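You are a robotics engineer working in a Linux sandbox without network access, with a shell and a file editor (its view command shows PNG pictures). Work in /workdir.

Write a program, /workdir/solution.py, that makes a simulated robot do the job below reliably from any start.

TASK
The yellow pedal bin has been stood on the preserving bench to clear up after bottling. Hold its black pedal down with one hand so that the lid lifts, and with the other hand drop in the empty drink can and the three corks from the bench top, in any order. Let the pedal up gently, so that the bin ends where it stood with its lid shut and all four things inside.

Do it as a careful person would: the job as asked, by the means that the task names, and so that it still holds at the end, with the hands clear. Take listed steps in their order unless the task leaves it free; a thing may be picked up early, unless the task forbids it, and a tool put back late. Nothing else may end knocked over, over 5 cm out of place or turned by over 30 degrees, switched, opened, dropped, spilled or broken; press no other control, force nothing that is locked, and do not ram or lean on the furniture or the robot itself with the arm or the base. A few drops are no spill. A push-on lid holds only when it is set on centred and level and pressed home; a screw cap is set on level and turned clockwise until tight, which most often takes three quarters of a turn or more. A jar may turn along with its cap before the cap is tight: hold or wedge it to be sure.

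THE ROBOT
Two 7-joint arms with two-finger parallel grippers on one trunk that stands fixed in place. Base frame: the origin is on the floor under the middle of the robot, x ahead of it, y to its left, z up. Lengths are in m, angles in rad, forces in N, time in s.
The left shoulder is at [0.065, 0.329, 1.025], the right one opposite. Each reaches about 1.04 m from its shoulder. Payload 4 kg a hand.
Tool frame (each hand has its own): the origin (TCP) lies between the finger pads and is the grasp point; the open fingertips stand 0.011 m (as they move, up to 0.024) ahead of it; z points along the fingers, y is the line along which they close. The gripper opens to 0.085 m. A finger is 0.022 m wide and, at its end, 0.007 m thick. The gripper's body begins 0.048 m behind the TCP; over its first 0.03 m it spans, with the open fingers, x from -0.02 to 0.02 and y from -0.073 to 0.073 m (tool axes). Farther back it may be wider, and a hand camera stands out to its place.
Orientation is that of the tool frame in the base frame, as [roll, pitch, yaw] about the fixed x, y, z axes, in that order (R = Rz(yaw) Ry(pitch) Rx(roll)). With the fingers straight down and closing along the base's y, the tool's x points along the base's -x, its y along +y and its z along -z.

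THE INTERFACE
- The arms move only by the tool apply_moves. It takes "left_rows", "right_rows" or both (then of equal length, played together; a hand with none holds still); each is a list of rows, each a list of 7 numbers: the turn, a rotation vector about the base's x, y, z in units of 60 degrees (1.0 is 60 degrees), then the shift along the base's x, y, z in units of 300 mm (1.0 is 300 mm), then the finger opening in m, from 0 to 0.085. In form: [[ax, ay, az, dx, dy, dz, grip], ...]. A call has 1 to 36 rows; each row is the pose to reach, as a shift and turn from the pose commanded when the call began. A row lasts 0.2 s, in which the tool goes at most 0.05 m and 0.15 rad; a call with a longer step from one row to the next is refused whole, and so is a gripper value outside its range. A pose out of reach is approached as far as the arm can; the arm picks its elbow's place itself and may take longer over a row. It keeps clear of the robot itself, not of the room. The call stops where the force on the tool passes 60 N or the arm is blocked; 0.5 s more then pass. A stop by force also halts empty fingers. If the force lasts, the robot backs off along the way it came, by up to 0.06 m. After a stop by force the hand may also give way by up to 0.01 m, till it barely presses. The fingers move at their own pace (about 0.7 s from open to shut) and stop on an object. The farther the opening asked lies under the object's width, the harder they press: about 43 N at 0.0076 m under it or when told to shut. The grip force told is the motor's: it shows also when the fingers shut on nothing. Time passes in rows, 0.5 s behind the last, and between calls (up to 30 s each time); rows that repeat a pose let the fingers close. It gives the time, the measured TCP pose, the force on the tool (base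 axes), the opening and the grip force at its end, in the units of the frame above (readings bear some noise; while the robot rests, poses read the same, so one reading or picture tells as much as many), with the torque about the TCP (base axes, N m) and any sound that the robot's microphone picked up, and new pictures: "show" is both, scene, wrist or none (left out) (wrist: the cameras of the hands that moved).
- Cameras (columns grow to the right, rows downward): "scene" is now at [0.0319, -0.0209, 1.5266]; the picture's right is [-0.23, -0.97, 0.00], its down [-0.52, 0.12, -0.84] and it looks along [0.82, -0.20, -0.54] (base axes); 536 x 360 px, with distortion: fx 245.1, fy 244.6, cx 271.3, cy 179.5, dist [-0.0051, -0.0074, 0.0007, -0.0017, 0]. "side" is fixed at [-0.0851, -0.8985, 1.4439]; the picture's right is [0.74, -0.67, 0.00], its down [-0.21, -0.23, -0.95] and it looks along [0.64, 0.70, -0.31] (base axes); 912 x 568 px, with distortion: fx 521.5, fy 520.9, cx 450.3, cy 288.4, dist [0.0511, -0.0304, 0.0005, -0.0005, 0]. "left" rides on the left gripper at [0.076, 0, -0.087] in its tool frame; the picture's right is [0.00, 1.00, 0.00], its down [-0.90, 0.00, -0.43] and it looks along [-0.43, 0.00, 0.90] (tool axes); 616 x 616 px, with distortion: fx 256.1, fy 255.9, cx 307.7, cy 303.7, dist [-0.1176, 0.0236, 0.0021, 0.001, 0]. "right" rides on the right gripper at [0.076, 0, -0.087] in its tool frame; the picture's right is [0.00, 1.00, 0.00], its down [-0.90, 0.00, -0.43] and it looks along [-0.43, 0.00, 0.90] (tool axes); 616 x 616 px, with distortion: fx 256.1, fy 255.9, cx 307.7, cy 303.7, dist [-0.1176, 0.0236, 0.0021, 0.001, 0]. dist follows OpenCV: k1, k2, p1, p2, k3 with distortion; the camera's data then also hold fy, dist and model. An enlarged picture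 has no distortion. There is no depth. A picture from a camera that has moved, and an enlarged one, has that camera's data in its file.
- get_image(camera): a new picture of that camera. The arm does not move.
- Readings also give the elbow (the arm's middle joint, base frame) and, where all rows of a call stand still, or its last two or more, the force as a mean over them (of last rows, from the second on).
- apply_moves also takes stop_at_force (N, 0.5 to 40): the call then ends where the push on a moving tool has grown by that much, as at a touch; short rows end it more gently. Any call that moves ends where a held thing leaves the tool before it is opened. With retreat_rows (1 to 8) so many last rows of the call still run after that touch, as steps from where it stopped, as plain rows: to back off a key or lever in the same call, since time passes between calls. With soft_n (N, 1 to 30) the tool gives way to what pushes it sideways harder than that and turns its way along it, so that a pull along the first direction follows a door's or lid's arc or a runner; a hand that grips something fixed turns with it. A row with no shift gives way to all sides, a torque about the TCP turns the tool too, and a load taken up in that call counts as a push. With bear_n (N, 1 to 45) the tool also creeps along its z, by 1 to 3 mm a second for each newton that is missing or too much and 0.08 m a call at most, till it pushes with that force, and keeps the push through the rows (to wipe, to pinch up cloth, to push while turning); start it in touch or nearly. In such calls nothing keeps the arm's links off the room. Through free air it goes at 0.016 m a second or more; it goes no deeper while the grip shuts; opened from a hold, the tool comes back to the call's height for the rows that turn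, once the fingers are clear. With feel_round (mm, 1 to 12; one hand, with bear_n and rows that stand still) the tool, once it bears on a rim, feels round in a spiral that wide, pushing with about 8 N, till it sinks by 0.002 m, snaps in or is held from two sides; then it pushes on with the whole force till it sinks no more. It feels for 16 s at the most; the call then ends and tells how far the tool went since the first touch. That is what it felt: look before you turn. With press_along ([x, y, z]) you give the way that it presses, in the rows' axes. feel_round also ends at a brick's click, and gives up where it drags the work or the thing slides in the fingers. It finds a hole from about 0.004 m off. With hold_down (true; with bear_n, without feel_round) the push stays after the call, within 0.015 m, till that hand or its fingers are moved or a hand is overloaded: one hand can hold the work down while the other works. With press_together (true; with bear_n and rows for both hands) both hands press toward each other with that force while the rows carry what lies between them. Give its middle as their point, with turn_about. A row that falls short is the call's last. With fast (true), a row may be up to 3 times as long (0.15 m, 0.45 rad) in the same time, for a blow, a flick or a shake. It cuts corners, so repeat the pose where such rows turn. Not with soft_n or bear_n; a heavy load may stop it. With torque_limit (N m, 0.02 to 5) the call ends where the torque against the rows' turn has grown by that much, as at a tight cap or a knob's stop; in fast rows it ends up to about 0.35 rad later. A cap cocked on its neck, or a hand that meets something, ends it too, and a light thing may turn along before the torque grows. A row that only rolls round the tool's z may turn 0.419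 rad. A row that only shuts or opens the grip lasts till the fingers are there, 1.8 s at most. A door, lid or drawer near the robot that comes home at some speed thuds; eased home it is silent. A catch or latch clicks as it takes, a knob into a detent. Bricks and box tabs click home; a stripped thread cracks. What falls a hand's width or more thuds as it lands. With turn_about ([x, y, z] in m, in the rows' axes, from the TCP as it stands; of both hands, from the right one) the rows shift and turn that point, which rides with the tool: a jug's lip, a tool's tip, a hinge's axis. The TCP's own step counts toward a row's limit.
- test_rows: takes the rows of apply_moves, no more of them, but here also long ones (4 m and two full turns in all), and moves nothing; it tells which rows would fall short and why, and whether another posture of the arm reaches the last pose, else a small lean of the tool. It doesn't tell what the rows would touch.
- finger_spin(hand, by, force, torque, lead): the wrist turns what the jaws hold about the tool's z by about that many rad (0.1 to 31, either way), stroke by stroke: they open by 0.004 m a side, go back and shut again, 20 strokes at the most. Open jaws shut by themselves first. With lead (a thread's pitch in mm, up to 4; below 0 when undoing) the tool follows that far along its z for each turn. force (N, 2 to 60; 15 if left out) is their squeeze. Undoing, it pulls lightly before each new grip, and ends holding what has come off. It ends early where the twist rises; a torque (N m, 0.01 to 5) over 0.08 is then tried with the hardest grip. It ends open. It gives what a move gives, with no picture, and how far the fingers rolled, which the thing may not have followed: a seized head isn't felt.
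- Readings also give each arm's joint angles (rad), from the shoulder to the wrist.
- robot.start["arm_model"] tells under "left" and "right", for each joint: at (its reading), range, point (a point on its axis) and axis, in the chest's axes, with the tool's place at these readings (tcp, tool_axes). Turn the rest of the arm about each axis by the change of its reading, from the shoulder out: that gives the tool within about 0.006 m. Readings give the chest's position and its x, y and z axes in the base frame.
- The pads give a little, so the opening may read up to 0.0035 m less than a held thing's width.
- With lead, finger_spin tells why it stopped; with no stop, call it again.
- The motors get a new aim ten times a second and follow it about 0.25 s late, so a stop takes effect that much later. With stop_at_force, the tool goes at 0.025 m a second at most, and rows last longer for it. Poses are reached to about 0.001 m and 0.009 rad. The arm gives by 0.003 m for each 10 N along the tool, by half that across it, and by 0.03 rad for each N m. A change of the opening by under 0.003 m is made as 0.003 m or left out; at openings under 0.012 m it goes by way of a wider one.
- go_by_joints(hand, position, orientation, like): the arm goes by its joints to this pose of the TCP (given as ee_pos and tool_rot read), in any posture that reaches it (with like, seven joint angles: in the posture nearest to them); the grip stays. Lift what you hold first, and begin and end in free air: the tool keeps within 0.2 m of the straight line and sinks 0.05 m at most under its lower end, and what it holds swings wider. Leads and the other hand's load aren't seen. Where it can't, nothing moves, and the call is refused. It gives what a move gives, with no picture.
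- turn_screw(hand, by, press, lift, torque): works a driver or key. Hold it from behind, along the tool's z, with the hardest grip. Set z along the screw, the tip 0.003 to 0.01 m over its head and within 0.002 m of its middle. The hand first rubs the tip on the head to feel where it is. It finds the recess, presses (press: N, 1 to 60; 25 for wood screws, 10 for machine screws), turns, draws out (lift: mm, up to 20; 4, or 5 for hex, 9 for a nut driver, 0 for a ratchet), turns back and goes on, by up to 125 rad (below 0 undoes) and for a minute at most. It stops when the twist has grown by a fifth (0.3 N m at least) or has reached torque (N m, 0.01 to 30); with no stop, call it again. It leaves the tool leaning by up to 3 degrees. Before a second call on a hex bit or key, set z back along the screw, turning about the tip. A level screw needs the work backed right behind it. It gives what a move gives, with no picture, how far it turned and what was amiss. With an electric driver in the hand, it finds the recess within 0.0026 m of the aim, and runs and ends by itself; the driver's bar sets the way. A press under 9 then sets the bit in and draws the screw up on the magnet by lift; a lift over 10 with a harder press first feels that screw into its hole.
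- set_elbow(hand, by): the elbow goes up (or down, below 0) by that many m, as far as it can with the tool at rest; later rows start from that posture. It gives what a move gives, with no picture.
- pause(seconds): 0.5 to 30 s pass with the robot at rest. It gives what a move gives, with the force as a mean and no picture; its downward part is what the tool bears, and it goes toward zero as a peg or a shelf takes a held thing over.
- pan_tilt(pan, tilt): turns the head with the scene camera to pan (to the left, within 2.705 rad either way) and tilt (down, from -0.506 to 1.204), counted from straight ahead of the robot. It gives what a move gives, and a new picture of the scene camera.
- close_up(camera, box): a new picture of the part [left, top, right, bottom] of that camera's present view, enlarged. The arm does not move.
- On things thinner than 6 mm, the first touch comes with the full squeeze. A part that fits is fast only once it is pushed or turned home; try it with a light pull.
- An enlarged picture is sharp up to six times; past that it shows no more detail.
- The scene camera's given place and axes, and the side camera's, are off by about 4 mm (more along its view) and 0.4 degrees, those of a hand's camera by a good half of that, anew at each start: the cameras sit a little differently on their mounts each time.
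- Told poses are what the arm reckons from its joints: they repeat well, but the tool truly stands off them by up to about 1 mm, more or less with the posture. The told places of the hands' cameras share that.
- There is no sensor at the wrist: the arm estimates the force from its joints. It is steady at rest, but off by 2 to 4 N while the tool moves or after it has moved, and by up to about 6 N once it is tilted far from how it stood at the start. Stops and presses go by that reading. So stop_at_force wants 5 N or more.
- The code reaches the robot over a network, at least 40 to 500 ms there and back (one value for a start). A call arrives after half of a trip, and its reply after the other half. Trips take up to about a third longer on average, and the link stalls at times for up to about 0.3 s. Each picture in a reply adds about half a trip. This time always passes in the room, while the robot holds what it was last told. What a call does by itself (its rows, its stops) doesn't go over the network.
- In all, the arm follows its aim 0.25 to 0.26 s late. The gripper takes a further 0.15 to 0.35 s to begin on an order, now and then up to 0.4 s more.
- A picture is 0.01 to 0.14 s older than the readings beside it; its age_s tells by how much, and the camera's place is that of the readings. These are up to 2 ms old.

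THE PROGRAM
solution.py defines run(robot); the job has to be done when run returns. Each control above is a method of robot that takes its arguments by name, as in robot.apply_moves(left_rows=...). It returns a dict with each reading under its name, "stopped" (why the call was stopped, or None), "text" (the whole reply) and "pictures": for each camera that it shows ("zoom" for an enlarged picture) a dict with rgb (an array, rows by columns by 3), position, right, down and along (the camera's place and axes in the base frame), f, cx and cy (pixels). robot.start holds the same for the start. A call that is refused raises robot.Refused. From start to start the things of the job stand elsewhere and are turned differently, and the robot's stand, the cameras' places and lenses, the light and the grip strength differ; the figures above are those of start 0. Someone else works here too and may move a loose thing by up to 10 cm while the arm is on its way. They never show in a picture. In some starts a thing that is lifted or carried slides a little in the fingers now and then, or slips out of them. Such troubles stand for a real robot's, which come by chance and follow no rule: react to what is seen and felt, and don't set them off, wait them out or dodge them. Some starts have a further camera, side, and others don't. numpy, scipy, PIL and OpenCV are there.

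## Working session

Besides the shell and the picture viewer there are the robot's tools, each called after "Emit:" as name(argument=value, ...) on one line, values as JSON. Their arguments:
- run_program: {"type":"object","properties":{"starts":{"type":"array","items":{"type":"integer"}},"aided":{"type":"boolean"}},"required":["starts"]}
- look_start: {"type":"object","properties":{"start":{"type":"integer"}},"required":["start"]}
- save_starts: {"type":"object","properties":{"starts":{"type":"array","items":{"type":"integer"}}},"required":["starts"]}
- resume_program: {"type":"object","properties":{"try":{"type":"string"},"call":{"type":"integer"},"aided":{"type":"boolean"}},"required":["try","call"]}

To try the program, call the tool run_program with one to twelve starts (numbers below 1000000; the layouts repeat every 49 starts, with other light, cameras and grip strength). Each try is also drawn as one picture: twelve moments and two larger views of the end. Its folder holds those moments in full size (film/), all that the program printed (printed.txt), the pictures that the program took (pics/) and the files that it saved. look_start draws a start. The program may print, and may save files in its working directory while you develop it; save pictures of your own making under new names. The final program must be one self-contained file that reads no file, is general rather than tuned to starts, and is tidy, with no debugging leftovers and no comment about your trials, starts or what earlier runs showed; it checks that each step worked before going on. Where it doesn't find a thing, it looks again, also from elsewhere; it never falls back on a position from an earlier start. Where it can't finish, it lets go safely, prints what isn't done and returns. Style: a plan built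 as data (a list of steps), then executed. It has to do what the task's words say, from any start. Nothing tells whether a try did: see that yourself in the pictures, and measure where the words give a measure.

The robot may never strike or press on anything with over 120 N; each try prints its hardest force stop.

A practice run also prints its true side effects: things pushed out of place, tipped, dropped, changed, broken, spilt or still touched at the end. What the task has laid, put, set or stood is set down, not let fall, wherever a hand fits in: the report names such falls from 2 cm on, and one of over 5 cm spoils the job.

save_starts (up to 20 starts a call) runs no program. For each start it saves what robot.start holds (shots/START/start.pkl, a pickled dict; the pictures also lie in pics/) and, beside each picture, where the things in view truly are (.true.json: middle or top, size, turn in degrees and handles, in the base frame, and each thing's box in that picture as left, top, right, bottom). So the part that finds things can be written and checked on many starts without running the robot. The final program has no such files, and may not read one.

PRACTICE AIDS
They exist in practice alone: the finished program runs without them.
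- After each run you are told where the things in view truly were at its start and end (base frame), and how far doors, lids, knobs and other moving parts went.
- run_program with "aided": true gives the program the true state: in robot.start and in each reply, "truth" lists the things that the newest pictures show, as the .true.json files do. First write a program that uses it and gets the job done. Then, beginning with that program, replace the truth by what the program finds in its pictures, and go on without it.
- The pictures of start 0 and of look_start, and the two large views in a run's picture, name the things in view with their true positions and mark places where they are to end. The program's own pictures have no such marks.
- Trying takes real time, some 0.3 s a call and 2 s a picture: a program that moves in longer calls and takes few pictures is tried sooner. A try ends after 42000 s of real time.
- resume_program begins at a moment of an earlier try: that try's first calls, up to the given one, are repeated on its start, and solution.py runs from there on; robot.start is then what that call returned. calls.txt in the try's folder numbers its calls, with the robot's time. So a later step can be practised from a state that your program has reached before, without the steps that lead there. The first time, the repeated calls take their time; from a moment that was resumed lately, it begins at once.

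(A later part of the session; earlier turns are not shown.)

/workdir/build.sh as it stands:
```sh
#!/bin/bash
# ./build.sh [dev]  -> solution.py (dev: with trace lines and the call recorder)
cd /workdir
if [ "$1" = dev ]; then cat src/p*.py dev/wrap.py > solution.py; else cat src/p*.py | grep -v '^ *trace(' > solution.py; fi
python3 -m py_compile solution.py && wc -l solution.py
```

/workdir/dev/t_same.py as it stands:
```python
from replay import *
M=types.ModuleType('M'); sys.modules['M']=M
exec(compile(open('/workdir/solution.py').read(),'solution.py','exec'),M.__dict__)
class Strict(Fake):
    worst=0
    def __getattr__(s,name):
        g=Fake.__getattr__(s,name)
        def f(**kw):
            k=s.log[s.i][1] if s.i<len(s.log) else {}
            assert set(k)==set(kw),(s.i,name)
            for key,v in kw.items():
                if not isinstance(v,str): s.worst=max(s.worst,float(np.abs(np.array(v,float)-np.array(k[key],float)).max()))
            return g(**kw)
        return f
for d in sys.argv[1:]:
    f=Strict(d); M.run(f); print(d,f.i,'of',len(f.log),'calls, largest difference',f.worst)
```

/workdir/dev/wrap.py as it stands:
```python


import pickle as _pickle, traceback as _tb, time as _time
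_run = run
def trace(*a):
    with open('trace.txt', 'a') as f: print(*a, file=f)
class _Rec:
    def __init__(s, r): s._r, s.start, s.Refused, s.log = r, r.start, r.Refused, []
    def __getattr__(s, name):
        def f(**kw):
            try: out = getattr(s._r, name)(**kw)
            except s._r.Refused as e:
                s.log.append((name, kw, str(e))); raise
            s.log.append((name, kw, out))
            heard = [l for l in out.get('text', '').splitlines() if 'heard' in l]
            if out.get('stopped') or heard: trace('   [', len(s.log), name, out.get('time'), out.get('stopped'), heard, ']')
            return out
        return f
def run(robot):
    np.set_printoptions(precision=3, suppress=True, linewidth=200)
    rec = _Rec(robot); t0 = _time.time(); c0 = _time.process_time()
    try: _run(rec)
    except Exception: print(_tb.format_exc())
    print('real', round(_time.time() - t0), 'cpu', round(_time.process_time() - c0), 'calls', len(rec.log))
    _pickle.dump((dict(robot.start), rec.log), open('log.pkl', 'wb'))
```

Emit:
run_program(starts=[607787,187,158,170,178,235], aided=true)

```text
start 607787: the program ran to its end; ended at 712 s after 331 calls; force stops 0; side effects: none; picture: runs/030_start607787/film.png
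truly, at the start (base frame, m): empty lemonade can middle [0.543, -0.285, 0.917], turned -146.0 degrees; yellow recycling bin middle [0.919, -0.094, 1.032], turned -11.0 degrees; cork middle [0.466, 0.292, 0.881], turned -73.0 degrees; cork middle [0.557, 0.22, 0.881], turned 173.0 degrees; cork middle [0.706, 0.256, 0.881], turned 153.0 degrees; vinegar cruet middle [0.55, 0.461, 0.902], turned -90.0 degrees; lettuce middle [0.55, 0.6, 0.906], turned -90.0 degrees; vinegar crock tap middle [0.765, 0.38, 1.043], turned to 0.0 degrees (shut 0.0, open 90.0)
truly, at the end (base frame, m): empty lemonade can middle [0.905, -0.145, 0.917], turned 110.0 degrees; yellow recycling bin middle [0.921, -0.091, 1.032], turned -7.0 degrees; cork middle [0.913, -0.186, 0.896], turned -68.0 degrees; cork middle [0.823, -0.077, 0.896], turned -8.0 degrees; cork middle [0.917, 0.01, 0.896], turned -85.0 degrees; lettuce middle [0.55, 0.6, 0.906], turned -90.0 degrees; vinegar cruet middle [0.55, 0.461, 0.902], turned -90.0 degrees
truly, parts that move: vinegar crock tap turns from 0 (shut) to 90 (open) degrees: 0 at the start, 0 to 0 on the way, 0 at the end; can crusher lever turns from 0 (shut) to 85 (open) degrees: 85 at the start, 85 to 85 on the way, 85 at the end; yellow recycling bin pedal turns from 0 (shut) to 6 (open) degrees: -0 at the start, -0 to 6.5 on the way, -0 at the end; yellow recycling bin lid turns from 0 (shut) to 94 (open) degrees: -0 at the start, -0 to 68.2 on the way, -0 at the end; empty preserving jar lid turns from 0 (shut) to 115 (open) degrees: -0 at the start, -0 to -0 on the way, -0 at the end
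check_lid_free: the lid has no room to open fully
a cork has slipped out of the fingers
Done.
real 1718 cpu 19 calls 331

start 187: the program ran to its end; ended at 605 s after 272 calls; force stops 0; side effects: none; picture: runs/030_start187/film.png
truly, at the start (base frame, m): empty lemonade can middle [0.543, -0.285, 0.917], turned -146.0 degrees; yellow recycling bin middle [0.919, -0.094, 1.032], turned -11.0 degrees; cork middle [0.466, 0.292, 0.881], turned -73.0 degrees; cork middle [0.557, 0.22, 0.881], turned 173.0 degrees; cork middle [0.706, 0.256, 0.881], turned 153.0 degrees; vinegar cruet middle [0.55, 0.461, 0.902], turned -90.0 degrees; lettuce middle [0.55, 0.6, 0.906], turned -90.0 degrees; vinegar crock tap middle [0.765, 0.38, 1.043], turned to 0.0 degrees (shut 0.0, open 90.0)
truly, at the end (base frame, m): empty lemonade can middle [0.9, -0.037, 0.917], turned -69.0 degrees; yellow recycling bin middle [0.921, -0.099, 1.032], turned -14.0 degrees; cork middle [1.011, -0.14, 0.896], turned -16.0 degrees; cork middle [0.844, -0.166, 0.896], turned 39.0 degrees; cork middle [0.902, -0.096, 0.896], turned -77.0 degrees; lettuce middle [0.55, 0.6, 0.906], turned -90.0 degrees; vinegar cruet middle [0.55, 0.461, 0.902], turned -90.0 degrees
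truly, parts that move: vinegar crock tap turns from 0 (shut) to 90 (open) degrees: 0 at the start, 0 to 0 on the way, 0 at the end; can crusher lever turns from 0 (shut) to 85 (open) degrees: 85 at the start, 85 to 85 on the way, 85 at the end; yellow recycling bin pedal turns from 0 (shut) to 6 (open) degrees: -0 at the start, -0 to 6.5 on the way, -0 at the end; yellow recycling bin lid turns from 0 (shut) to 94 (open) degrees: -0 at the start, -0 to 68.2 on the way, -0 at the end; empty preserving jar lid turns from 0 (shut) to 115 (open) degrees: -0 at the start, -0 to -0 on the way, -0 at the end; jar of mirabelles clip turns from 0 (shut) to 110 (open) degrees: -0 at the start, -0 to -0 on the way, -0 at the end; jar of stewed apple clip turns from 0 (shut) to 110 (open) degrees: -0 at the start, -0 to -0 on the way, -0 at the end
check_lid_free: the lid has no room to open fully
Done.
real 1468 cpu 18 calls 272

start 158: the program ran to its end; ended at 513 s after 254 calls; force stops 0; side effects: none; picture: runs/030_start158/film.png
truly, at the start (base frame, m): empty lemonade can middle [0.589, -0.231, 0.917], turned -139.0 degrees; yellow recycling bin middle [0.912, 0.075, 1.032], turned -49.0 degrees; cork middle [0.596, 0.242, 0.881], turned 86.0 degrees; cork middle [0.468, 0.19, 0.881], turned 59.0 degrees; cork middle [0.635, 0.015, 0.881], turned -111.0 degrees; vinegar cruet middle [0.617, 0.36, 0.902], turned -90.0 degrees; lettuce middle [0.55, 0.6, 0.906], turned -90.0 degrees; vinegar crock tap middle [0.765, 0.38, 1.043], turned to 0.0 degrees (shut 0.0, open 90.0)
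truly, at the end (base frame, m): empty lemonade can middle [0.94, 0.095, 0.917], turned -23.0 degrees; yellow recycling bin middle [0.913, 0.079, 1.032], turned -53.0 degrees; cork middle [0.819, 0.07, 0.896], turned 157.0 degrees; cork middle [0.85, 0.003, 0.896], turned -120.0 degrees; cork middle [0.848, 0.135, 0.896], turned 55.0 degrees; lettuce middle [0.55, 0.6, 0.906], turned -90.0 degrees
truly, parts that move: vinegar crock tap turns from 0 (shut) to 90 (open) degrees: 0 at the start, 0 to 0 on the way, 0 at the end; yellow recycling bin lid turns from 0 (shut) to 94 (open) degrees: -0 at the start, -0 to 66.9 on the way, -0 at the end; yellow recycling bin pedal turns from 0 (shut) to 6 (open) degrees: -0 at the start, -0 to 6.4 on the way, -0 at the end; can crusher lever turns from 0 (shut) to 85 (open) degrees: 85 at the start, 85 to 85 on the way, 85 at the end; empty preserving jar lid turns from 0 (shut) to 115 (open) degrees: -0 at the start, -0 to -0 on the way, -0 at the end; jar of mirabelles clip turns from 0 (shut) to 110 (open) degrees: -0 at the start, -0 to -0 on the way, -0 at the end; jar of ratatouille clip turns from 0 (shut) to 110 (open) degrees: -0 at the start, -0 to -0 on the way, -0 at the end; jar of stewed apple clip turns from 0 (shut) to 110 (open) degrees: -0 at the start, -0 to -0 on the way, -0 at the end
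Done.
real 1253 cpu 23 calls 254

start 170: the program ran to its end; ended at 545 s after 250 calls; force stops 0; side effects: none; picture: runs/030_start170/film.png
truly, at the start (base frame, m): empty lemonade can middle [0.508, -0.465, 0.917], turned 172.0 degrees; yellow recycling bin middle [0.92, -0.13, 1.032], turned -109.0 degrees; cork middle [0.485, -0.049, 0.881], turned 92.0 degrees; cork middle [0.508, 0.118, 0.881], turned 166.0 degrees; cork middle [0.632, 0.085, 0.881], turned -61.0 degrees; vinegar cruet middle [0.55, 0.208, 0.902], turned -90.0 degrees; lettuce middle [0.55, 0.6, 0.906], turned -90.0 degrees; vinegar crock tap middle [0.765, 0.38, 1.043], turned to 0.0 degrees (shut 0.0, open 90.0)
truly, at the end (base frame, m): empty lemonade can middle [0.967, -0.161, 0.917], turned 120.0 degrees; yellow recycling bin middle [0.917, -0.127, 1.032], turned -108.0 degrees; cork middle [0.85, -0.207, 0.905], turned -156.0 degrees; cork middle [0.862, -0.175, 0.905], turned 142.0 degrees; cork middle [0.836, -0.153, 0.896], turned 108.0 degrees; lettuce middle [0.55, 0.6, 0.906], turned -90.0 degrees
truly, parts that move: vinegar crock tap turns from 0 (shut) to 90 (open) degrees: 0 at the start, 0 to 0 on the way, 0 at the end; empty preserving jar lid turns from 0 (shut) to 115 (open) degrees: -0 at the start, -0 to -0 on the way, -0 at the end; yellow recycling bin pedal turns from 0 (shut) to 6 (open) degrees: -0 at the start, -0 to 6.5 on the way, -0 at the end; yellow recycling bin lid turns from 0 (shut) to 94 (open) degrees: -0 at the start, -0 to 68.2 on the way, -0 at the end; can crusher lever turns from 0 (shut) to 85 (open) degrees: 85 at the start, 85 to 85 on the way, 85 at the end
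Done.
real 1327 cpu 21 calls 250

start 178: the program ran to its end; ended at 630 s after 331 calls; force stops 0; side effects: none; picture: runs/030_start178/film.png
truly, at the start (base frame, m): empty lemonade can middle [0.547, -0.24, 0.917], turned -113.0 degrees; yellow recycling bin middle [0.917, -0.052, 1.032], turned -129.0 degrees; cork middle [0.584, 0.153, 0.881], turned 177.0 degrees; cork middle [0.467, 0.242, 0.881], turned 49.0 degrees; cork middle [0.551, 0.347, 0.881], turned -146.0 degrees; vinegar cruet middle [0.642, 0.41, 0.902], turned -90.0 degrees; vinegar crock tap middle [0.765, 0.43, 1.043], turned to 0.0 degrees (shut 0.0, open 90.0); lettuce middle [0.55, 0.65, 0.906], turned -90.0 degrees
truly, at the end (base frame, m): empty lemonade can middle [0.867, -0.064, 0.917], turned -62.0 degrees; yellow recycling bin middle [0.915, -0.054, 1.032], turned -132.0 degrees; cork middle [0.944, 0.016, 0.896], turned 90.0 degrees; cork middle [0.835, -0.022, 0.896], turned 31.0 degrees; cork middle [0.877, -0.125, 0.896], turned 119.0 degrees; lettuce middle [0.55, 0.65, 0.906], turned -90.0 degrees
truly, parts that move: vinegar crock tap turns from 0 (shut) to 90 (open) degrees: 0 at the start, 0 to 0 on the way, 0 at the end; yellow recycling bin pedal turns from 0 (shut) to 6 (open) degrees: -0 at the start, -0 to 6.5 on the way, -0 at the end; yellow recycling bin lid turns from 0 (shut) to 94 (open) degrees: -0 at the start, -0 to 68.2 on the way, -0 at the end; can crusher lever turns from 0 (shut) to 85 (open) degrees: 85 at the start, 85 to 85 on the way, 85 at the end; empty preserving jar lid turns from 0 (shut) to 115 (open) degrees: -0 at the start, -0 to -0 on the way, -0 at the end
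Done.
real 1559 cpu 19 calls 331

start 235: the program ran to its end; ended at 734 s after 288 calls; force stops 0; side effects: none; picture: runs/030_start235/film.png
truly, at the start (base frame, m): empty lemonade can middle [0.531, -0.392, 0.917], turned -127.0 degrees; yellow recycling bin middle [0.905, -0.166, 1.032], turned -132.0 degrees; cork middle [0.541, 0.313, 0.881], turned 118.0 degrees; cork middle [0.537, 0.262, 0.881], turned -32.0 degrees; cork middle [0.817, 0.169, 0.881], turned 176.0 degrees; vinegar cruet middle [0.631, 0.36, 0.902], turned -90.0 degrees; lettuce middle [0.55, 0.6, 0.906], turned -90.0 degrees; vinegar crock tap middle [0.765, 0.38, 1.043], turned to 0.0 degrees (shut 0.0, open 90.0)
truly, at the end (base frame, m): empty lemonade can middle [0.883, -0.235, 0.917], turned 71.0 degrees; yellow recycling bin middle [0.906, -0.17, 1.032], turned -136.0 degrees; cork middle [0.907, -0.184, 0.896], turned 42.0 degrees; cork middle [0.945, -0.128, 0.896], turned 18.0 degrees; cork middle [0.837, -0.11, 0.905], turned 151.0 degrees; lettuce middle [0.55, 0.6, 0.906], turned -90.0 degrees
truly, parts that move: vinegar crock tap turns from 0 (shut) to 90 (open) degrees: 0 at the start, 0 to 0 on the way, 0 at the end; can crusher lever turns from 0 (shut) to 85 (open) degrees: 85 at the start, 85 to 85 on the way, 85 at the end; yellow recycling bin pedal turns from 0 (shut) to 6 (open) degrees: -0 at the start, -0 to 6.5 on the way, -0 at the end; yellow recycling bin lid turns from 0 (shut) to 94 (open) degrees: -0 at the start, -0 to 68.2 on the way, -0 at the end; empty preserving jar lid turns from 0 (shut) to 115 (open) degrees: -0 at the start, -0 to -0 on the way, -0 at the end; jar of mirabelles clip turns from 0 (shut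) to 110 (open) degrees: -0 at the start, -0 to -0 on the way, -0 at the end; jar of mirabelles lid turns from 0 (shut) to 115 (open) degrees: -0 at the start, -0 to -0 on the way, -0 at the end; jar of cherries clip turns from 0 (shut) to 110 (open) degrees: -0 at the start, -0 to -0 on the way, -0 at the end
check_lid_free: the lid has no room to open fully
a cork has slipped out of the fingers
Done.
real 1747 cpu 28 calls 288
```

```bash
cd /workdir; ./build.sh dev; grep -n "self.setbacks = " solution.py; python3 -c "
for n in [285,607787,182,231,280,188,237,193,242,291,163,178]: print(n,n%49,end='; ')"; echo; for d in runs/030_*; do echo $d; grep 'Approach\|^stroke\|heard' $d/trace.txt | grep -v "thud\|click" | cut -c1-200 | sed 's/np.float64//g; s/\[\[.*\]\]//; s/things=.*//'; done
```

```text
2064 solution.py
1260:        self.room, self.arms, self.setbacks = room, arms, setbacks
1510:        self.setbacks = Setbacks()
285 40; 607787 40; 182 35; 231 35; 280 35; 188 41; 237 41; 193 46; 242 46; 291 46; 163 16; 178 31; 
runs/030_start158
Approach(turn=(30.0), shift=array([-0.005,  0.   ]), pedal_hand='right', cost=(6.188477075980888), moves=[], 
stroke 10  turned 10.0 off [-0.005  0.003]
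stroke 15  turned 27.1 off [-0.006 -0.001]
Approach(turn=0.0, shift=array([0., 0.]), pedal_hand='', cost=10.0, moves=[], 
stroke -20  turned 6.7 off [-0.003 -0.003]
stroke -9  turned -3.9 off [0.002 0.002]
runs/030_start170
Approach(turn=(-45.0), shift=array([-0.02,  0.  ]), pedal_hand='left', cost=(4.969856611437749), moves=[], 
stroke -10  turned -8.5 off [-0.02  0.  ]
stroke -30  turned -37.8 off [-0.017 -0.004]
stroke -9  turned -48.2 off [-0.021 -0.002]
Approach(turn=0.0, shift=array([0., 0.]), pedal_hand='', cost=10.0, moves=[], 
stroke 30  turned -19.0 off [-0.004  0.004]
stroke 20  turned 0.6 off [-0.002  0.004]
runs/030_start178
Approach(turn=(-30.0), shift=array([-0.016, -0.   ]), pedal_hand='left', cost=(6.142909130745444), moves=[], 
stroke -32  turned -28.7 off [-0.002 -0.013]
stroke -3  turned -31.0 off [-0.025  0.002]
Approach(turn=0.0, shift=array([0., 0.]), pedal_hand='', cost=10.0, moves=[], 
stroke 33  turned 5.9 off [0.    0.001]
stroke -8  turned -2.9 off [-0.003 -0.001]
runs/030_start187
Approach(turn=(0.0), shift=array([-0.,  0.]), pedal_hand='right', cost=(2.2683519398968786), moves=[], 
Approach(turn=(-15.0), shift=array([-0.038,  0.   ]), pedal_hand='right', cost=(4.519031857627141), moves=[], 
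stroke -17  turned -17.5 off [-0.018 -0.007]
stroke 2  turned -14.2 off [-0.041 -0.002]
Approach(turn=0.0, shift=array([0., 0.]), pedal_hand='', cost=10.0, moves=[], 
stroke 17  turned 6.1 off [-0.015  0.002]
stroke -8  turned -3.3 off [-0.001  0.001]
runs/030_start235
Approach(turn=(0.0), shift=array([-0.,  0.]), pedal_hand='right', cost=(6.404860974074419), moves=[('right', Thing(kind='can', xy=array([ 0.537, -0.386]), lying=None, rough=True), 
Approach(turn=(0.0), shift=array([-0.028,  0.   ]), pedal_hand='right', cost=(6.2724258176899745), moves=[], 
stroke 0  turned 2.4 off [-0.023  0.001]
Approach(turn=0.0, shift=array([0., 0.]), pedal_hand='', cost=10.0, moves=[], 
stroke -4  turned -1.3 off [-0.003  0.001]
runs/030_start607787
Approach(turn=(0.0), shift=array([-0.,  0.]), pedal_hand='right', cost=(2.297056289403491), moves=[], 
Approach(turn=(-15.0), shift=array([-0.033,  0.   ]), pedal_hand='right', cost=(4.4569333270447), moves=[], 
stroke -17  turned -16.1 off [-0.023 -0.004]
Approach(turn=0.0, shift=array([0., 0.]), pedal_hand='', cost=10.0, moves=[], 
stroke 18  turned 7.9 off [0.001 0.001]
stroke -10  turned -5.7 off [ 0.001 -0.002]
stroke 8  turned 4.0 off [-0.003  0.001]
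```

Emit:
run_program(starts=[285,607787,182,231,280,188,237,193,242,291,163,178], aided=true)

```text
start 285: the program ran to its end; ended at 525 s after 227 calls; force stops 0; side effects: none; picture: runs/031_start285/film.png
truly, at the start (base frame, m): empty lemonade can middle [0.543, -0.285, 0.917], turned -146.0 degrees; yellow recycling bin middle [0.919, -0.094, 1.032], turned -11.0 degrees; cork middle [0.466, 0.292, 0.881], turned -73.0 degrees; cork middle [0.557, 0.22, 0.881], turned 173.0 degrees; cork middle [0.706, 0.256, 0.881], turned 153.0 degrees; vinegar cruet middle [0.55, 0.461, 0.902], turned -90.0 degrees; lettuce middle [0.55, 0.6, 0.906], turned -90.0 degrees; vinegar crock tap middle [0.765, 0.38, 1.043], turned to 0.0 degrees (shut 0.0, open 90.0)
truly, at the end (base frame, m): empty lemonade can middle [0.886, -0.153, 0.917], turned -110.0 degrees; yellow recycling bin middle [0.921, -0.098, 1.032], turned -17.0 degrees; cork middle [0.978, -0.019, 0.896], turned 47.0 degrees; cork middle [1.015, -0.095, 0.896], turned 82.0 degrees; cork middle [0.931, -0.023, 0.896], turned -132.0 degrees; lettuce middle [0.55, 0.6, 0.906], turned -90.0 degrees; vinegar cruet middle [0.55, 0.461, 0.902], turned -90.0 degrees
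truly, parts that move: vinegar crock tap turns from 0 (shut) to 90 (open) degrees: 0 at the start, 0 to 0 on the way, 0 at the end; empty preserving jar lid turns from 0 (shut) to 115 (open) degrees: -0 at the start, -0 to -0 on the way, -0 at the end; yellow recycling bin lid turns from 0 (shut) to 94 (open) degrees: -0 at the start, -0 to 68.2 on the way, -0 at the end; yellow recycling bin pedal turns from 0 (shut) to 6 (open) degrees: -0 at the start, -0 to 6.5 on the way, -0 at the end; can crusher lever turns from 0 (shut) to 85 (open) degrees: 85 at the start, 85 to 85 on the way, 85 at the end; jar of mirabelles clip turns from 0 (shut) to 110 (open) degrees: -0 at the start, -0 to -0 on the way, -0 at the end; jar of stewed apple clip turns from 0 (shut) to 110 (open) degrees: -0 at the start, -0 to -0 on the way, -0 at the end
Done.
real 1286 cpu 17 calls 227

start 607787: the program ran to its end; ended at 538 s after 224 calls; force stops 0; side effects: none; picture: runs/031_start607787/film.png
truly, at the start (base frame, m): empty lemonade can middle [0.543, -0.285, 0.917], turned -146.0 degrees; yellow recycling bin middle [0.919, -0.094, 1.032], turned -11.0 degrees; cork middle [0.466, 0.292, 0.881], turned -73.0 degrees; cork middle [0.557, 0.22, 0.881], turned 173.0 degrees; cork middle [0.706, 0.256, 0.881], turned 153.0 degrees; vinegar cruet middle [0.55, 0.461, 0.902], turned -90.0 degrees; lettuce middle [0.55, 0.6, 0.906], turned -90.0 degrees; vinegar crock tap middle [0.765, 0.38, 1.043], turned to 0.0 degrees (shut 0.0, open 90.0)
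truly, at the end (base frame, m): empty lemonade can middle [0.884, -0.129, 0.917], turned -68.0 degrees; yellow recycling bin middle [0.922, -0.095, 1.032], turned -16.0 degrees; cork middle [0.854, -0.055, 0.896], turned 142.0 degrees; cork middle [0.883, -0.189, 0.896], turned -113.0 degrees; cork middle [0.892, -0.001, 0.905], turned -117.0 degrees; lettuce middle [0.55, 0.6, 0.906], turned -90.0 degrees; vinegar cruet middle [0.55, 0.461, 0.902], turned -90.0 degrees
truly, parts that move: vinegar crock tap turns from 0 (shut) to 90 (open) degrees: 0 at the start, 0 to 0 on the way, 0 at the end; empty preserving jar lid turns from 0 (shut) to 115 (open) degrees: -0 at the start, -0 to -0 on the way, -0 at the end; yellow recycling bin lid turns from 0 (shut) to 94 (open) degrees: -0 at the start, -0 to 68.2 on the way, -0 at the end; yellow recycling bin pedal turns from 0 (shut) to 6 (open) degrees: -0 at the start, -0 to 6.5 on the way, -0 at the end; can crusher lever turns from 0 (shut) to 85 (open) degrees: 85 at the start, 85 to 85 on the way, 85 at the end
Done.
real 1354 cpu 17 calls 224

start 182: the program ran to its end; ended at 643 s after 291 calls; force stops 0; side effects: none; picture: runs/031_start182/film.png
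truly, at the start (base frame, m): empty lemonade can middle [0.495, -0.287, 0.917], turned -41.0 degrees; yellow recycling bin middle [0.9, -0.074, 1.032], turned -159.0 degrees; cork middle [0.587, 0.214, 0.881], turned -36.0 degrees; cork middle [0.462, 0.493, 0.881], turned 149.0 degrees; cork middle [0.774, 0.124, 0.881], turned -99.0 degrees; vinegar cruet middle [0.55, 0.413, 0.902], turned -90.0 degrees; lettuce middle [0.55, 0.6, 0.906], turned -90.0 degrees; vinegar crock tap middle [0.765, 0.38, 1.043], turned to 0.0 degrees (shut 0.0, open 90.0)
truly, at the end (base frame, m): empty lemonade can middle [0.921, -0.036, 0.917], turned 153.0 degrees; yellow recycling bin middle [0.89, -0.073, 1.032], turned -156.0 degrees; cork middle [0.801, -0.025, 0.896], turned -30.0 degrees; cork middle [0.834, -0.037, 0.896], turned -118.0 degrees; cork middle [0.858, 0.018, 0.896], turned 115.0 degrees; lettuce middle [0.55, 0.6, 0.906], turned -90.0 degrees; vinegar cruet middle [0.55, 0.413, 0.902], turned -90.0 degrees
truly, parts that move: vinegar crock tap turns from 0 (shut) to 90 (open) degrees: 0 at the start, 0 to 0 on the way, 0 at the end; yellow recycling bin pedal turns from 0 (shut) to 6 (open) degrees: -0 at the start, -0 to 6.5 on the way, -0 at the end; empty preserving jar lid turns from 0 (shut) to 115 (open) degrees: -0 at the start, -0 to -0 on the way, -0 at the end; yellow recycling bin lid turns from 0 (shut) to 94 (open) degrees: -0 at the start, -0 to 68.2 on the way, -0 at the end; can crusher lever turns from 0 (shut) to 85 (open) degrees: 85 at the start, 85 to 85 on the way, 85 at the end; jar of mirabelles clip turns from 0 (shut) to 110 (open) degrees: -0 at the start, -0 to -0 on the way, -0 at the end; jar of ratatouille clip turns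 from 0 (shut) to 110 (open) degrees: -0 at the start, -0 to -0 on the way, -0 at the end; jar of stewed apple clip turns from 0 (shut) to 110 (open) degrees: -0 at the start, -0 to -0 on the way, -0 at the end
Done.
real 1679 cpu 34 calls 291

start 231: the program ran to its end; ended at 772 s after 338 calls; force stops 0; side effects: none; picture: runs/031_start231/film.png
truly, at the start (base frame, m): empty lemonade can middle [0.495, -0.287, 0.917], turned -41.0 degrees; yellow recycling bin middle [0.9, -0.074, 1.032], turned -159.0 degrees; cork middle [0.587, 0.214, 0.881], turned -36.0 degrees; cork middle [0.462, 0.493, 0.881], turned 149.0 degrees; cork middle [0.774, 0.124, 0.881], turned -99.0 degrees; vinegar cruet middle [0.55, 0.413, 0.902], turned -90.0 degrees; lettuce middle [0.55, 0.6, 0.906], turned -90.0 degrees; vinegar crock tap middle [0.765, 0.38, 1.043], turned to 0.0 degrees (shut 0.0, open 90.0)
truly, at the end (base frame, m): empty lemonade can middle [0.926, -0.032, 0.917], turned -66.0 degrees; yellow recycling bin middle [0.895, -0.072, 1.032], turned -155.0 degrees; cork middle [0.842, -0.083, 0.896], turned -9.0 degrees; cork middle [0.814, -0.119, 0.896], turned -53.0 degrees; cork middle [0.938, -0.13, 0.896], turned 65.0 degrees; lettuce middle [0.55, 0.6, 0.906], turned -90.0 degrees; vinegar cruet middle [0.55, 0.413, 0.902], turned -90.0 degrees
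truly, parts that move: vinegar crock tap turns from 0 (shut) to 90 (open) degrees: 0 at the start, 0 to 0 on the way, 0 at the end; yellow recycling bin pedal turns from 0 (shut) to 6 (open) degrees: -0 at the start, -0 to 6.5 on the way, -0 at the end; empty preserving jar lid turns from 0 (shut) to 115 (open) degrees: -0 at the start, -0 to -0 on the way, -0 at the end; yellow recycling bin lid turns from 0 (shut) to 94 (open) degrees: -0 at the start, -0 to 68.2 on the way, -0 at the end; can crusher lever turns from 0 (shut) to 85 (open) degrees: 85 at the start, 85 to 85 on the way, 85 at the end; jar of mirabelles clip turns from 0 (shut) to 110 (open) degrees: -0 at the start, -0 to -0 on the way, -0 at the end; jar of ratatouille clip turns from 0 (shut) to 110 (open) degrees: -0 at the start, -0 to -0 on the way, -0 at the end; jar of stewed apple clip turns from 0 (shut) to 110 (open) degrees: -0 at the start, -0 to -0 on the way, -0 at the end
Done.
real 1918 cpu 37 calls 338

start 280: the program ran to its end; ended at 606 s after 279 calls; force stops 0; side effects: none; picture: runs/031_start280/film.png
truly, at the start (base frame, m): empty lemonade can middle [0.495, -0.287, 0.917], turned -41.0 degrees; yellow recycling bin middle [0.9, -0.074, 1.032], turned -159.0 degrees; cork middle [0.587, 0.214, 0.881], turned -36.0 degrees; cork middle [0.462, 0.493, 0.881], turned 149.0 degrees; cork middle [0.774, 0.124, 0.881], turned -99.0 degrees; vinegar cruet middle [0.55, 0.413, 0.902], turned -90.0 degrees; lettuce middle [0.55, 0.6, 0.906], turned -90.0 degrees; vinegar crock tap middle [0.765, 0.38, 1.043], turned to 0.0 degrees (shut 0.0, open 90.0)
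truly, at the end (base frame, m): empty lemonade can middle [0.924, -0.026, 0.917], turned 143.0 degrees; yellow recycling bin middle [0.903, -0.072, 1.032], turned -161.0 degrees; cork middle [0.889, -0.105, 0.896], turned 134.0 degrees; cork middle [0.923, -0.163, 0.896], turned 144.0 degrees; cork middle [0.964, -0.137, 0.896], turned 162.0 degrees; lettuce middle [0.55, 0.6, 0.906], turned -90.0 degrees; vinegar cruet middle [0.55, 0.413, 0.902], turned -90.0 degrees
truly, parts that move: vinegar crock tap turns from 0 (shut) to 90 (open) degrees: 0 at the start, 0 to 0 on the way, 0 at the end; yellow recycling bin pedal turns from 0 (shut) to 6 (open) degrees: -0 at the start, -0 to 6.5 on the way, -0 at the end; empty preserving jar lid turns from 0 (shut) to 115 (open) degrees: -0 at the start, -0 to -0 on the way, -0 at the end; yellow recycling bin lid turns from 0 (shut) to 94 (open) degrees: -0 at the start, -0 to 68.2 on the way, -0 at the end; can crusher lever turns from 0 (shut) to 85 (open) degrees: 85 at the start, 85 to 85 on the way, 85 at the end; jar of mirabelles clip turns from 0 (shut) to 110 (open) degrees: -0 at the start, -0 to -0 on the way, -0 at the end; jar of ratatouille clip turns from 0 (shut) to 110 (open) degrees: -0 at the start, -0 to -0 on the way, -0 at the end; jar of stewed apple clip turns from 0 (shut) to 110 (open) degrees: -0 at the start, -0 to -0 on the way, -0 at the end
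Done.
real 1534 cpu 32 calls 279

start 188: the program ran to its end; ended at 318 s after 140 calls; force stops 0; side effects: none; picture: runs/031_start188/film.png
truly, at the start (base frame, m): empty lemonade can middle [0.586, -0.082, 0.917], turned -164.0 degrees; yellow recycling bin middle [0.89, 0.049, 1.032], turned -134.0 degrees; cork middle [0.532, 0.033, 0.881], turned -17.0 degrees; cork middle [0.557, 0.212, 0.881], turned 126.0 degrees; cork middle [0.684, 0.01, 0.881], turned 172.0 degrees; vinegar cruet middle [0.614, 0.36, 0.902], turned -90.0 degrees; lettuce middle [0.55, 0.6, 0.906], turned -90.0 degrees; vinegar crock tap middle [0.765, 0.38, 1.043], turned to 0.0 degrees (shut 0.0, open 90.0)
truly, at the end (base frame, m): empty lemonade can middle [0.873, -0.022, 0.917], turned 76.0 degrees; yellow recycling bin middle [0.89, 0.049, 1.032], turned -134.0 degrees; cork middle [0.88, 0.099, 0.896], turned -65.0 degrees; cork middle [0.883, 0.025, 0.896], turned -79.0 degrees; cork middle [0.798, 0.008, 0.896], turned -156.0 degrees; lettuce middle [0.55, 0.6, 0.906], turned -90.0 degrees
truly, parts that move: vinegar crock tap turns from 0 (shut) to 90 (open) degrees: 0 at the start, 0 to 0 on the way, 0 at the end; yellow recycling bin pedal turns from 0 (shut) to 6 (open) degrees: -0 at the start, -0 to 6.5 on the way, -0 at the end; empty preserving jar lid turns from 0 (shut) to 115 (open) degrees: -0 at the start, -0 to -0 on the way, -0 at the end; yellow recycling bin lid turns from 0 (shut) to 94 (open) degrees: -0 at the start, -0 to 68.2 on the way, -0 at the end; can crusher lever turns from 0 (shut) to 85 (open) degrees: 85 at the start, 85 to 85 on the way, 85 at the end; jar of stewed apple clip turns from 0 (shut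) to 110 (open) degrees: -0 at the start, -0 to -0 on the way, -0 at the end
Done.
real 887 cpu 10 calls 140

start 237: the program ran to its end; ended at 486 s after 213 calls; force stops 0; side effects: none; picture: runs/031_start237/film.png
truly, at the start (base frame, m): empty lemonade can middle [0.586, -0.082, 0.917], turned -164.0 degrees; yellow recycling bin middle [0.89, 0.049, 1.032], turned -134.0 degrees; cork middle [0.532, 0.033, 0.881], turned -17.0 degrees; cork middle [0.557, 0.212, 0.881], turned 126.0 degrees; cork middle [0.684, 0.01, 0.881], turned 172.0 degrees; vinegar cruet middle [0.614, 0.36, 0.902], turned -90.0 degrees; lettuce middle [0.55, 0.6, 0.906], turned -90.0 degrees; vinegar crock tap middle [0.765, 0.38, 1.043], turned to 0.0 degrees (shut 0.0, open 90.0)
truly, at the end (base frame, m): empty lemonade can middle [0.874, -0.022, 0.917], turned 80.0 degrees; yellow recycling bin middle [0.887, 0.048, 1.032], turned -135.0 degrees; cork middle [0.985, 0.025, 0.896], turned 160.0 degrees; cork middle [0.85, 0.141, 0.896], turned 111.0 degrees; cork middle [0.792, 0.013, 0.905], turned 66.0 degrees; lettuce middle [0.55, 0.6, 0.906], turned -90.0 degrees
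truly, parts that move: vinegar crock tap turns from 0 (shut) to 90 (open) degrees: 0 at the start, 0 to 0 on the way, 0 at the end; yellow recycling bin pedal turns from 0 (shut) to 6 (open) degrees: -0 at the start, -0 to 6.5 on the way, -0 at the end; empty preserving jar lid turns from 0 (shut) to 115 (open) degrees: -0 at the start, -0 to -0 on the way, -0 at the end; empty preserving jar lid turns from 0 (shut) to 115 (open) degrees: -0 at the start, -0 to -0 on the way, -0 at the end; empty preserving jar lid turns from 0 (shut) to 115 (open) degrees: -0 at the start, -0 to -0 on the way, -0 at the end; yellow recycling bin lid turns from 0 (shut) to 94 (open) degrees: -0 at the start, -0 to 68.2 on the way, -0 at the end; can crusher lever turns from 0 (shut) to 85 (open) degrees: 85 at the start, 85 to 85 on the way, 85 at the end
Done.
real 1225 cpu 16 calls 213

start 193: the program ran to its end; ended at 448 s after 168 calls; force stops 0; side effects: none; picture: runs/031_start193/film.png
truly, at the start (base frame, m): empty lemonade can middle [0.613, -0.167, 0.917], turned -168.0 degrees; yellow recycling bin middle [0.951, 0.044, 1.032], turned -102.0 degrees; cork middle [0.535, 0.038, 0.881], turned -18.0 degrees; cork middle [0.664, 0.279, 0.881], turned -66.0 degrees; cork middle [0.54, 0.119, 0.881], turned 57.0 degrees; vinegar cruet middle [0.6, 0.27, 0.902], turned -90.0 degrees; lettuce middle [0.6, 0.6, 0.906], turned -90.0 degrees
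truly, at the end (base frame, m): empty lemonade can middle [0.985, 0.087, 0.917], turned -89.0 degrees; yellow recycling bin middle [0.951, 0.044, 1.032], turned -102.0 degrees; cork middle [0.967, 0.137, 0.896], turned 108.0 degrees; cork middle [0.906, 0.0, 0.896], turned -107.0 degrees; cork middle [0.853, 0.019, 0.896], turned 16.0 degrees
truly, parts that move: vinegar crock tap turns from 0 (shut) to 90 (open) degrees: 0 at the start, 0 to 0 on the way, 0 at the end; yellow recycling bin pedal turns from 0 (shut) to 6 (open) degrees: -0 at the start, -0 to 6.5 on the way, -0 at the end; empty preserving jar lid turns from 0 (shut) to 115 (open) degrees: -0 at the start, -0 to -0 on the way, -0 at the end; empty preserving jar clip turns from 0 (shut) to 110 (open) degrees: -0 at the start, -0 to -0 on the way, -0 at the end; yellow recycling bin lid turns from 0 (shut) to 94 (open) degrees: -0 at the start, -0 to 68.2 on the way, -0 at the end; can crusher lever turns from 0 (shut) to 85 (open) degrees: 85 at the start, 85 to 85 on the way, 85 at the end
Done.
real 1148 cpu 17 calls 168

start 242: the program ran to its end; ended at 700 s after 297 calls; force stops 0; side effects: none; picture: runs/031_start242/film.png
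truly, at the start (base frame, m): empty lemonade can middle [0.613, -0.167, 0.917], turned -168.0 degrees; yellow recycling bin middle [0.951, 0.044, 1.032], turned -102.0 degrees; cork middle [0.535, 0.038, 0.881], turned -18.0 degrees; cork middle [0.664, 0.279, 0.881], turned -66.0 degrees; cork middle [0.54, 0.119, 0.881], turned 57.0 degrees; vinegar cruet middle [0.6, 0.27, 0.902], turned -90.0 degrees; lettuce middle [0.6, 0.6, 0.906], turned -90.0 degrees
truly, at the end (base frame, m): empty lemonade can middle [0.997, 0.075, 0.917], turned 174.0 degrees; yellow recycling bin middle [0.95, 0.047, 1.032], turned -106.0 degrees; cork middle [0.952, -0.054, 0.905], turned -87.0 degrees; cork middle [0.856, 0.074, 0.905], turned -72.0 degrees; cork middle [0.964, 0.137, 0.896], turned 137.0 degrees
truly, parts that move: vinegar crock tap turns from 0 (shut) to 90 (open) degrees: 0 at the start, 0 to 0 on the way, 0 at the end; yellow recycling bin pedal turns from 0 (shut) to 6 (open) degrees: -0 at the start, -0 to 6.5 on the way, -0 at the end; empty preserving jar lid turns from 0 (shut) to 115 (open) degrees: -0 at the start, -0 to -0 on the way, -0 at the end; yellow recycling bin lid turns from 0 (shut) to 94 (open) degrees: -0 at the start, -0 to 68.2 on the way, -0 at the end; can crusher lever turns from 0 (shut) to 85 (open) degrees: 85 at the start, 85 to 85 on the way, 85 at the end; jar of mirabelles clip turns from 0 (shut) to 110 (open) degrees: -0 at the start, -0 to -0 on the way, -0 at the end; jar of stewed apple clip turns from 0 (shut) to 110 (open) degrees: -0 at the start, -0 to -0 on the way, -0 at the end
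Done.
real 1702 cpu 40 calls 297

start 291: the program ran to its end; ended at 629 s after 294 calls; force stops 0; side effects: none; picture: runs/031_start291/film.png
truly, at the start (base frame, m): empty lemonade can middle [0.613, -0.167, 0.917], turned -168.0 degrees; yellow recycling bin middle [0.951, 0.044, 1.032], turned -102.0 degrees; cork middle [0.535, 0.038, 0.881], turned -18.0 degrees; cork middle [0.664, 0.279, 0.881], turned -66.0 degrees; cork middle [0.54, 0.119, 0.881], turned 57.0 degrees; vinegar cruet middle [0.6, 0.27, 0.902], turned -90.0 degrees; lettuce middle [0.6, 0.6, 0.906], turned -90.0 degrees
truly, at the end (base frame, m): empty lemonade can middle [0.879, 0.062, 0.917], turned 162.0 degrees; yellow recycling bin middle [0.948, 0.041, 1.032], turned -100.0 degrees; cork middle [1.038, 0.087, 0.896], turned 24.0 degrees; cork middle [0.951, 0.042, 0.896], turned -165.0 degrees; cork middle [0.978, 0.127, 0.896], turned -173.0 degrees
truly, parts that move: vinegar crock tap turns from 0 (shut) to 90 (open) degrees: 0 at the start, 0 to 0 on the way, 0 at the end; empty preserving jar lid turns from 0 (shut) to 115 (open) degrees: -0 at the start, -0 to -0 on the way, -0 at the end; yellow recycling bin pedal turns from 0 (shut) to 6 (open) degrees: -0 at the start, -0 to 6.5 on the way, -0 at the end; yellow recycling bin lid turns from 0 (shut) to 94 (open) degrees: -0 at the start, -0 to 68.2 on the way, -0 at the end; can crusher lever turns from 0 (shut) to 85 (open) degrees: 85 at the start, 85 to 85 on the way, 85 at the end
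Done.
real 1645 cpu 41 calls 294

start 163: the program ran to its end; ended at 363 s after 186 calls; force stops 0; side effects: none; picture: runs/031_start163/film.png
truly, at the start (base frame, m): empty lemonade can middle [0.544, -0.502, 0.917], turned -122.0 degrees; yellow recycling bin middle [0.908, -0.107, 1.032], turned -176.0 degrees; cork middle [0.596, -0.09, 0.881], turned 113.0 degrees; cork middle [0.479, 0.154, 0.881], turned 179.0 degrees; cork middle [0.746, 0.21, 0.881], turned -145.0 degrees; vinegar cruet middle [0.55, 0.247, 0.902], turned -90.0 degrees; lettuce middle [0.55, 0.6, 0.906], turned -90.0 degrees; vinegar crock tap middle [0.765, 0.38, 1.043], turned to 0.0 degrees (shut 0.0, open 90.0)
truly, at the end (base frame, m): empty lemonade can middle [0.855, -0.122, 0.917], turned 59.0 degrees; yellow recycling bin middle [0.908, -0.107, 1.032], turned -177.0 degrees; cork middle [0.871, -0.063, 0.896], turned 92.0 degrees; cork middle [0.881, -0.038, 0.896], turned -85.0 degrees; cork middle [0.939, -0.164, 0.896], turned -133.0 degrees; lettuce middle [0.55, 0.6, 0.906], turned -90.0 degrees
truly, parts that move: vinegar crock tap turns from 0 (shut) to 90 (open) degrees: 0 at the start, 0 to 0 on the way, 0 at the end; empty preserving jar lid turns from 0 (shut) to 115 (open) degrees: -0 at the start, -0 to -0 on the way, -0 at the end; yellow recycling bin pedal turns from 0 (shut) to 6 (open) degrees: -0 at the start, -0 to 6.5 on the way, -0 at the end; empty preserving jar lid turns from 0 (shut) to 115 (open) degrees: -0 at the start, -0 to -0 on the way, -0 at the end; empty preserving jar lid turns from 0 (shut) to 115 (open) degrees: -0 at the start, -0 to -0 on the way, -0 at the end; yellow recycling bin lid turns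 from 0 (shut) to 94 (open) degrees: -0 at the start, -0 to 68.2 on the way, -0 at the end; jar of mirabelles clip turns from 0 (shut) to 110 (open) degrees: -0 at the start, -0 to -0 on the way, -0 at the end; jar of cherries clip turns from 0 (shut) to 110 (open) degrees: -0 at the start, -0 to -0 on the way, -0 at the end
Done.
real 979 cpu 12 calls 186

start 178: the program ran to its end; ended at 661 s after 288 calls; force stops 0; side effects: none; picture: runs/031_start178/film.png
truly, at the start (base frame, m): empty lemonade can middle [0.547, -0.24, 0.917], turned -113.0 degrees; yellow recycling bin middle [0.917, -0.052, 1.032], turned -129.0 degrees; cork middle [0.584, 0.153, 0.881], turned 177.0 degrees; cork middle [0.467, 0.242, 0.881], turned 49.0 degrees; cork middle [0.551, 0.347, 0.881], turned -146.0 degrees; vinegar cruet middle [0.642, 0.41, 0.902], turned -90.0 degrees; vinegar crock tap middle [0.765, 0.43, 1.043], turned to 0.0 degrees (shut 0.0, open 90.0); lettuce middle [0.55, 0.65, 0.906], turned -90.0 degrees
truly, at the end (base frame, m): empty lemonade can middle [0.883, -0.092, 0.917], turned -69.0 degrees; yellow recycling bin middle [0.917, -0.053, 1.032], turned -132.0 degrees; cork middle [0.822, -0.048, 0.896], turned 149.0 degrees; cork middle [0.947, 0.035, 0.896], turned 21.0 degrees; cork middle [0.925, 0.019, 0.896], turned 18.0 degrees; lettuce middle [0.55, 0.65, 0.906], turned -90.0 degrees
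truly, parts that move: vinegar crock tap turns from 0 (shut) to 90 (open) degrees: 0 at the start, 0 to 0 on the way, 0 at the end; yellow recycling bin pedal turns from 0 (shut) to 6 (open) degrees: -0 at the start, -0 to 6.5 on the way, -0 at the end; yellow recycling bin lid turns from 0 (shut) to 94 (open) degrees: -0 at the start, -0 to 68.2 on the way, -0 at the end; can crusher lever turns from 0 (shut) to 85 (open) degrees: 85 at the start, 85 to 85 on the way, 85 at the end; empty preserving jar lid turns from 0 (shut) to 115 (open) degrees: -0 at the start, -0 to -0 on the way, -0 at the end
a cork has slipped out of the fingers
Done.
real 1703 cpu 24 calls 288
```

```bash
cd /workdir; ./build.sh; cp -r src src_bak8; grep -c 'trace\|pickle\|truth\|wall=-' solution.py; awk 'length>120' solution.py | wc -l; cd dev; python3 t_same.py 031_start607787 031_start178; cd ..; md5sum solution.py; sed -n '/^# -* the plan$/,$p' solution.py
```

```text
2027 solution.py
0
0
Done.
031_start607787 224 of 224 calls, largest difference 0
a cork has slipped out of the fingers
Done.
031_start178 288 of 288 calls, largest difference 0
ede60d8d748cad2cf9834c6a4501a534  solution.py
# ---------------------------------------------------------------- the plan

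def build_plan(job):
    """The steps that get the things that lie about into the bin."""
    approach = Planner(job.room, job.body.arms, job.parks, job.setbacks).best(job.turned(), "stroke" not in job.touches)
    if not approach.things:
        return []
    job.setbacks.presses.append((approach.pedal_hand, job.room.bin.yaw + approach.turn))
    return ([(job.move_over, *move) for move in approach.moves]
            + [(job.move_bin, job.turned() + approach.turn, job.displaced() + approach.shift)] * approach.moves_bin()
            + [(job.press_pedal, approach.pedal_hand), (job.check_lid_free,)]
            + [(job.drop_in, OTHER[approach.pedal_hand], thing) for thing in approach.things])


def letting_go(job):
    """The steps that end a round, however far it got."""
    return [(job.put_back,), (job.park,), (job.ease_pedal_up,), (job.park,), (job.check_lid_shut,)]


def execute(plan, regardless=False):
    """Runs steps in order, as a rule only up to one that fails. Tells whether all of them worked."""
    worked = True
    for step, *arguments in plan:
        try:
            step(*arguments)
        except Trouble as trouble:
            print(f"{step.__name__}: {trouble}")
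            worked = False
            if not regardless:
                break
    return worked


def run(robot):
    job = Job(robot)
    if execute([(job.get_ready,), (job.survey,)]):
        for _ in range(ROUNDS):
            plan = build_plan(job)
            if not plan:
                break
            execute(plan)
            execute(letting_go(job), regardless=True)
            if job.held or not execute([(job.survey,)]):
                break
        execute([(job.restore_bin,), (job.park,)], regardless=True)
    print("; ".join(f"Not done: {line}" for line in job.shortfalls()) or "Done.")
```

```bash
cd /workdir && md5sum solution.py && wc -l solution.py && grep -n "truth\|open(\|pickle" solution.py | head; ls
```

```text
ede60d8d748cad2cf9834c6a4501a534  solution.py
2027 solution.py
__pycache__
build.sh
dev
dev_common.py
pics
runs
shots
solution.py
src
src_bak1
src_bak2
src_bak3
src_bak4
src_bak5
src_bak6
src_bak7
src_bak8
start0
starts.txt
view
```

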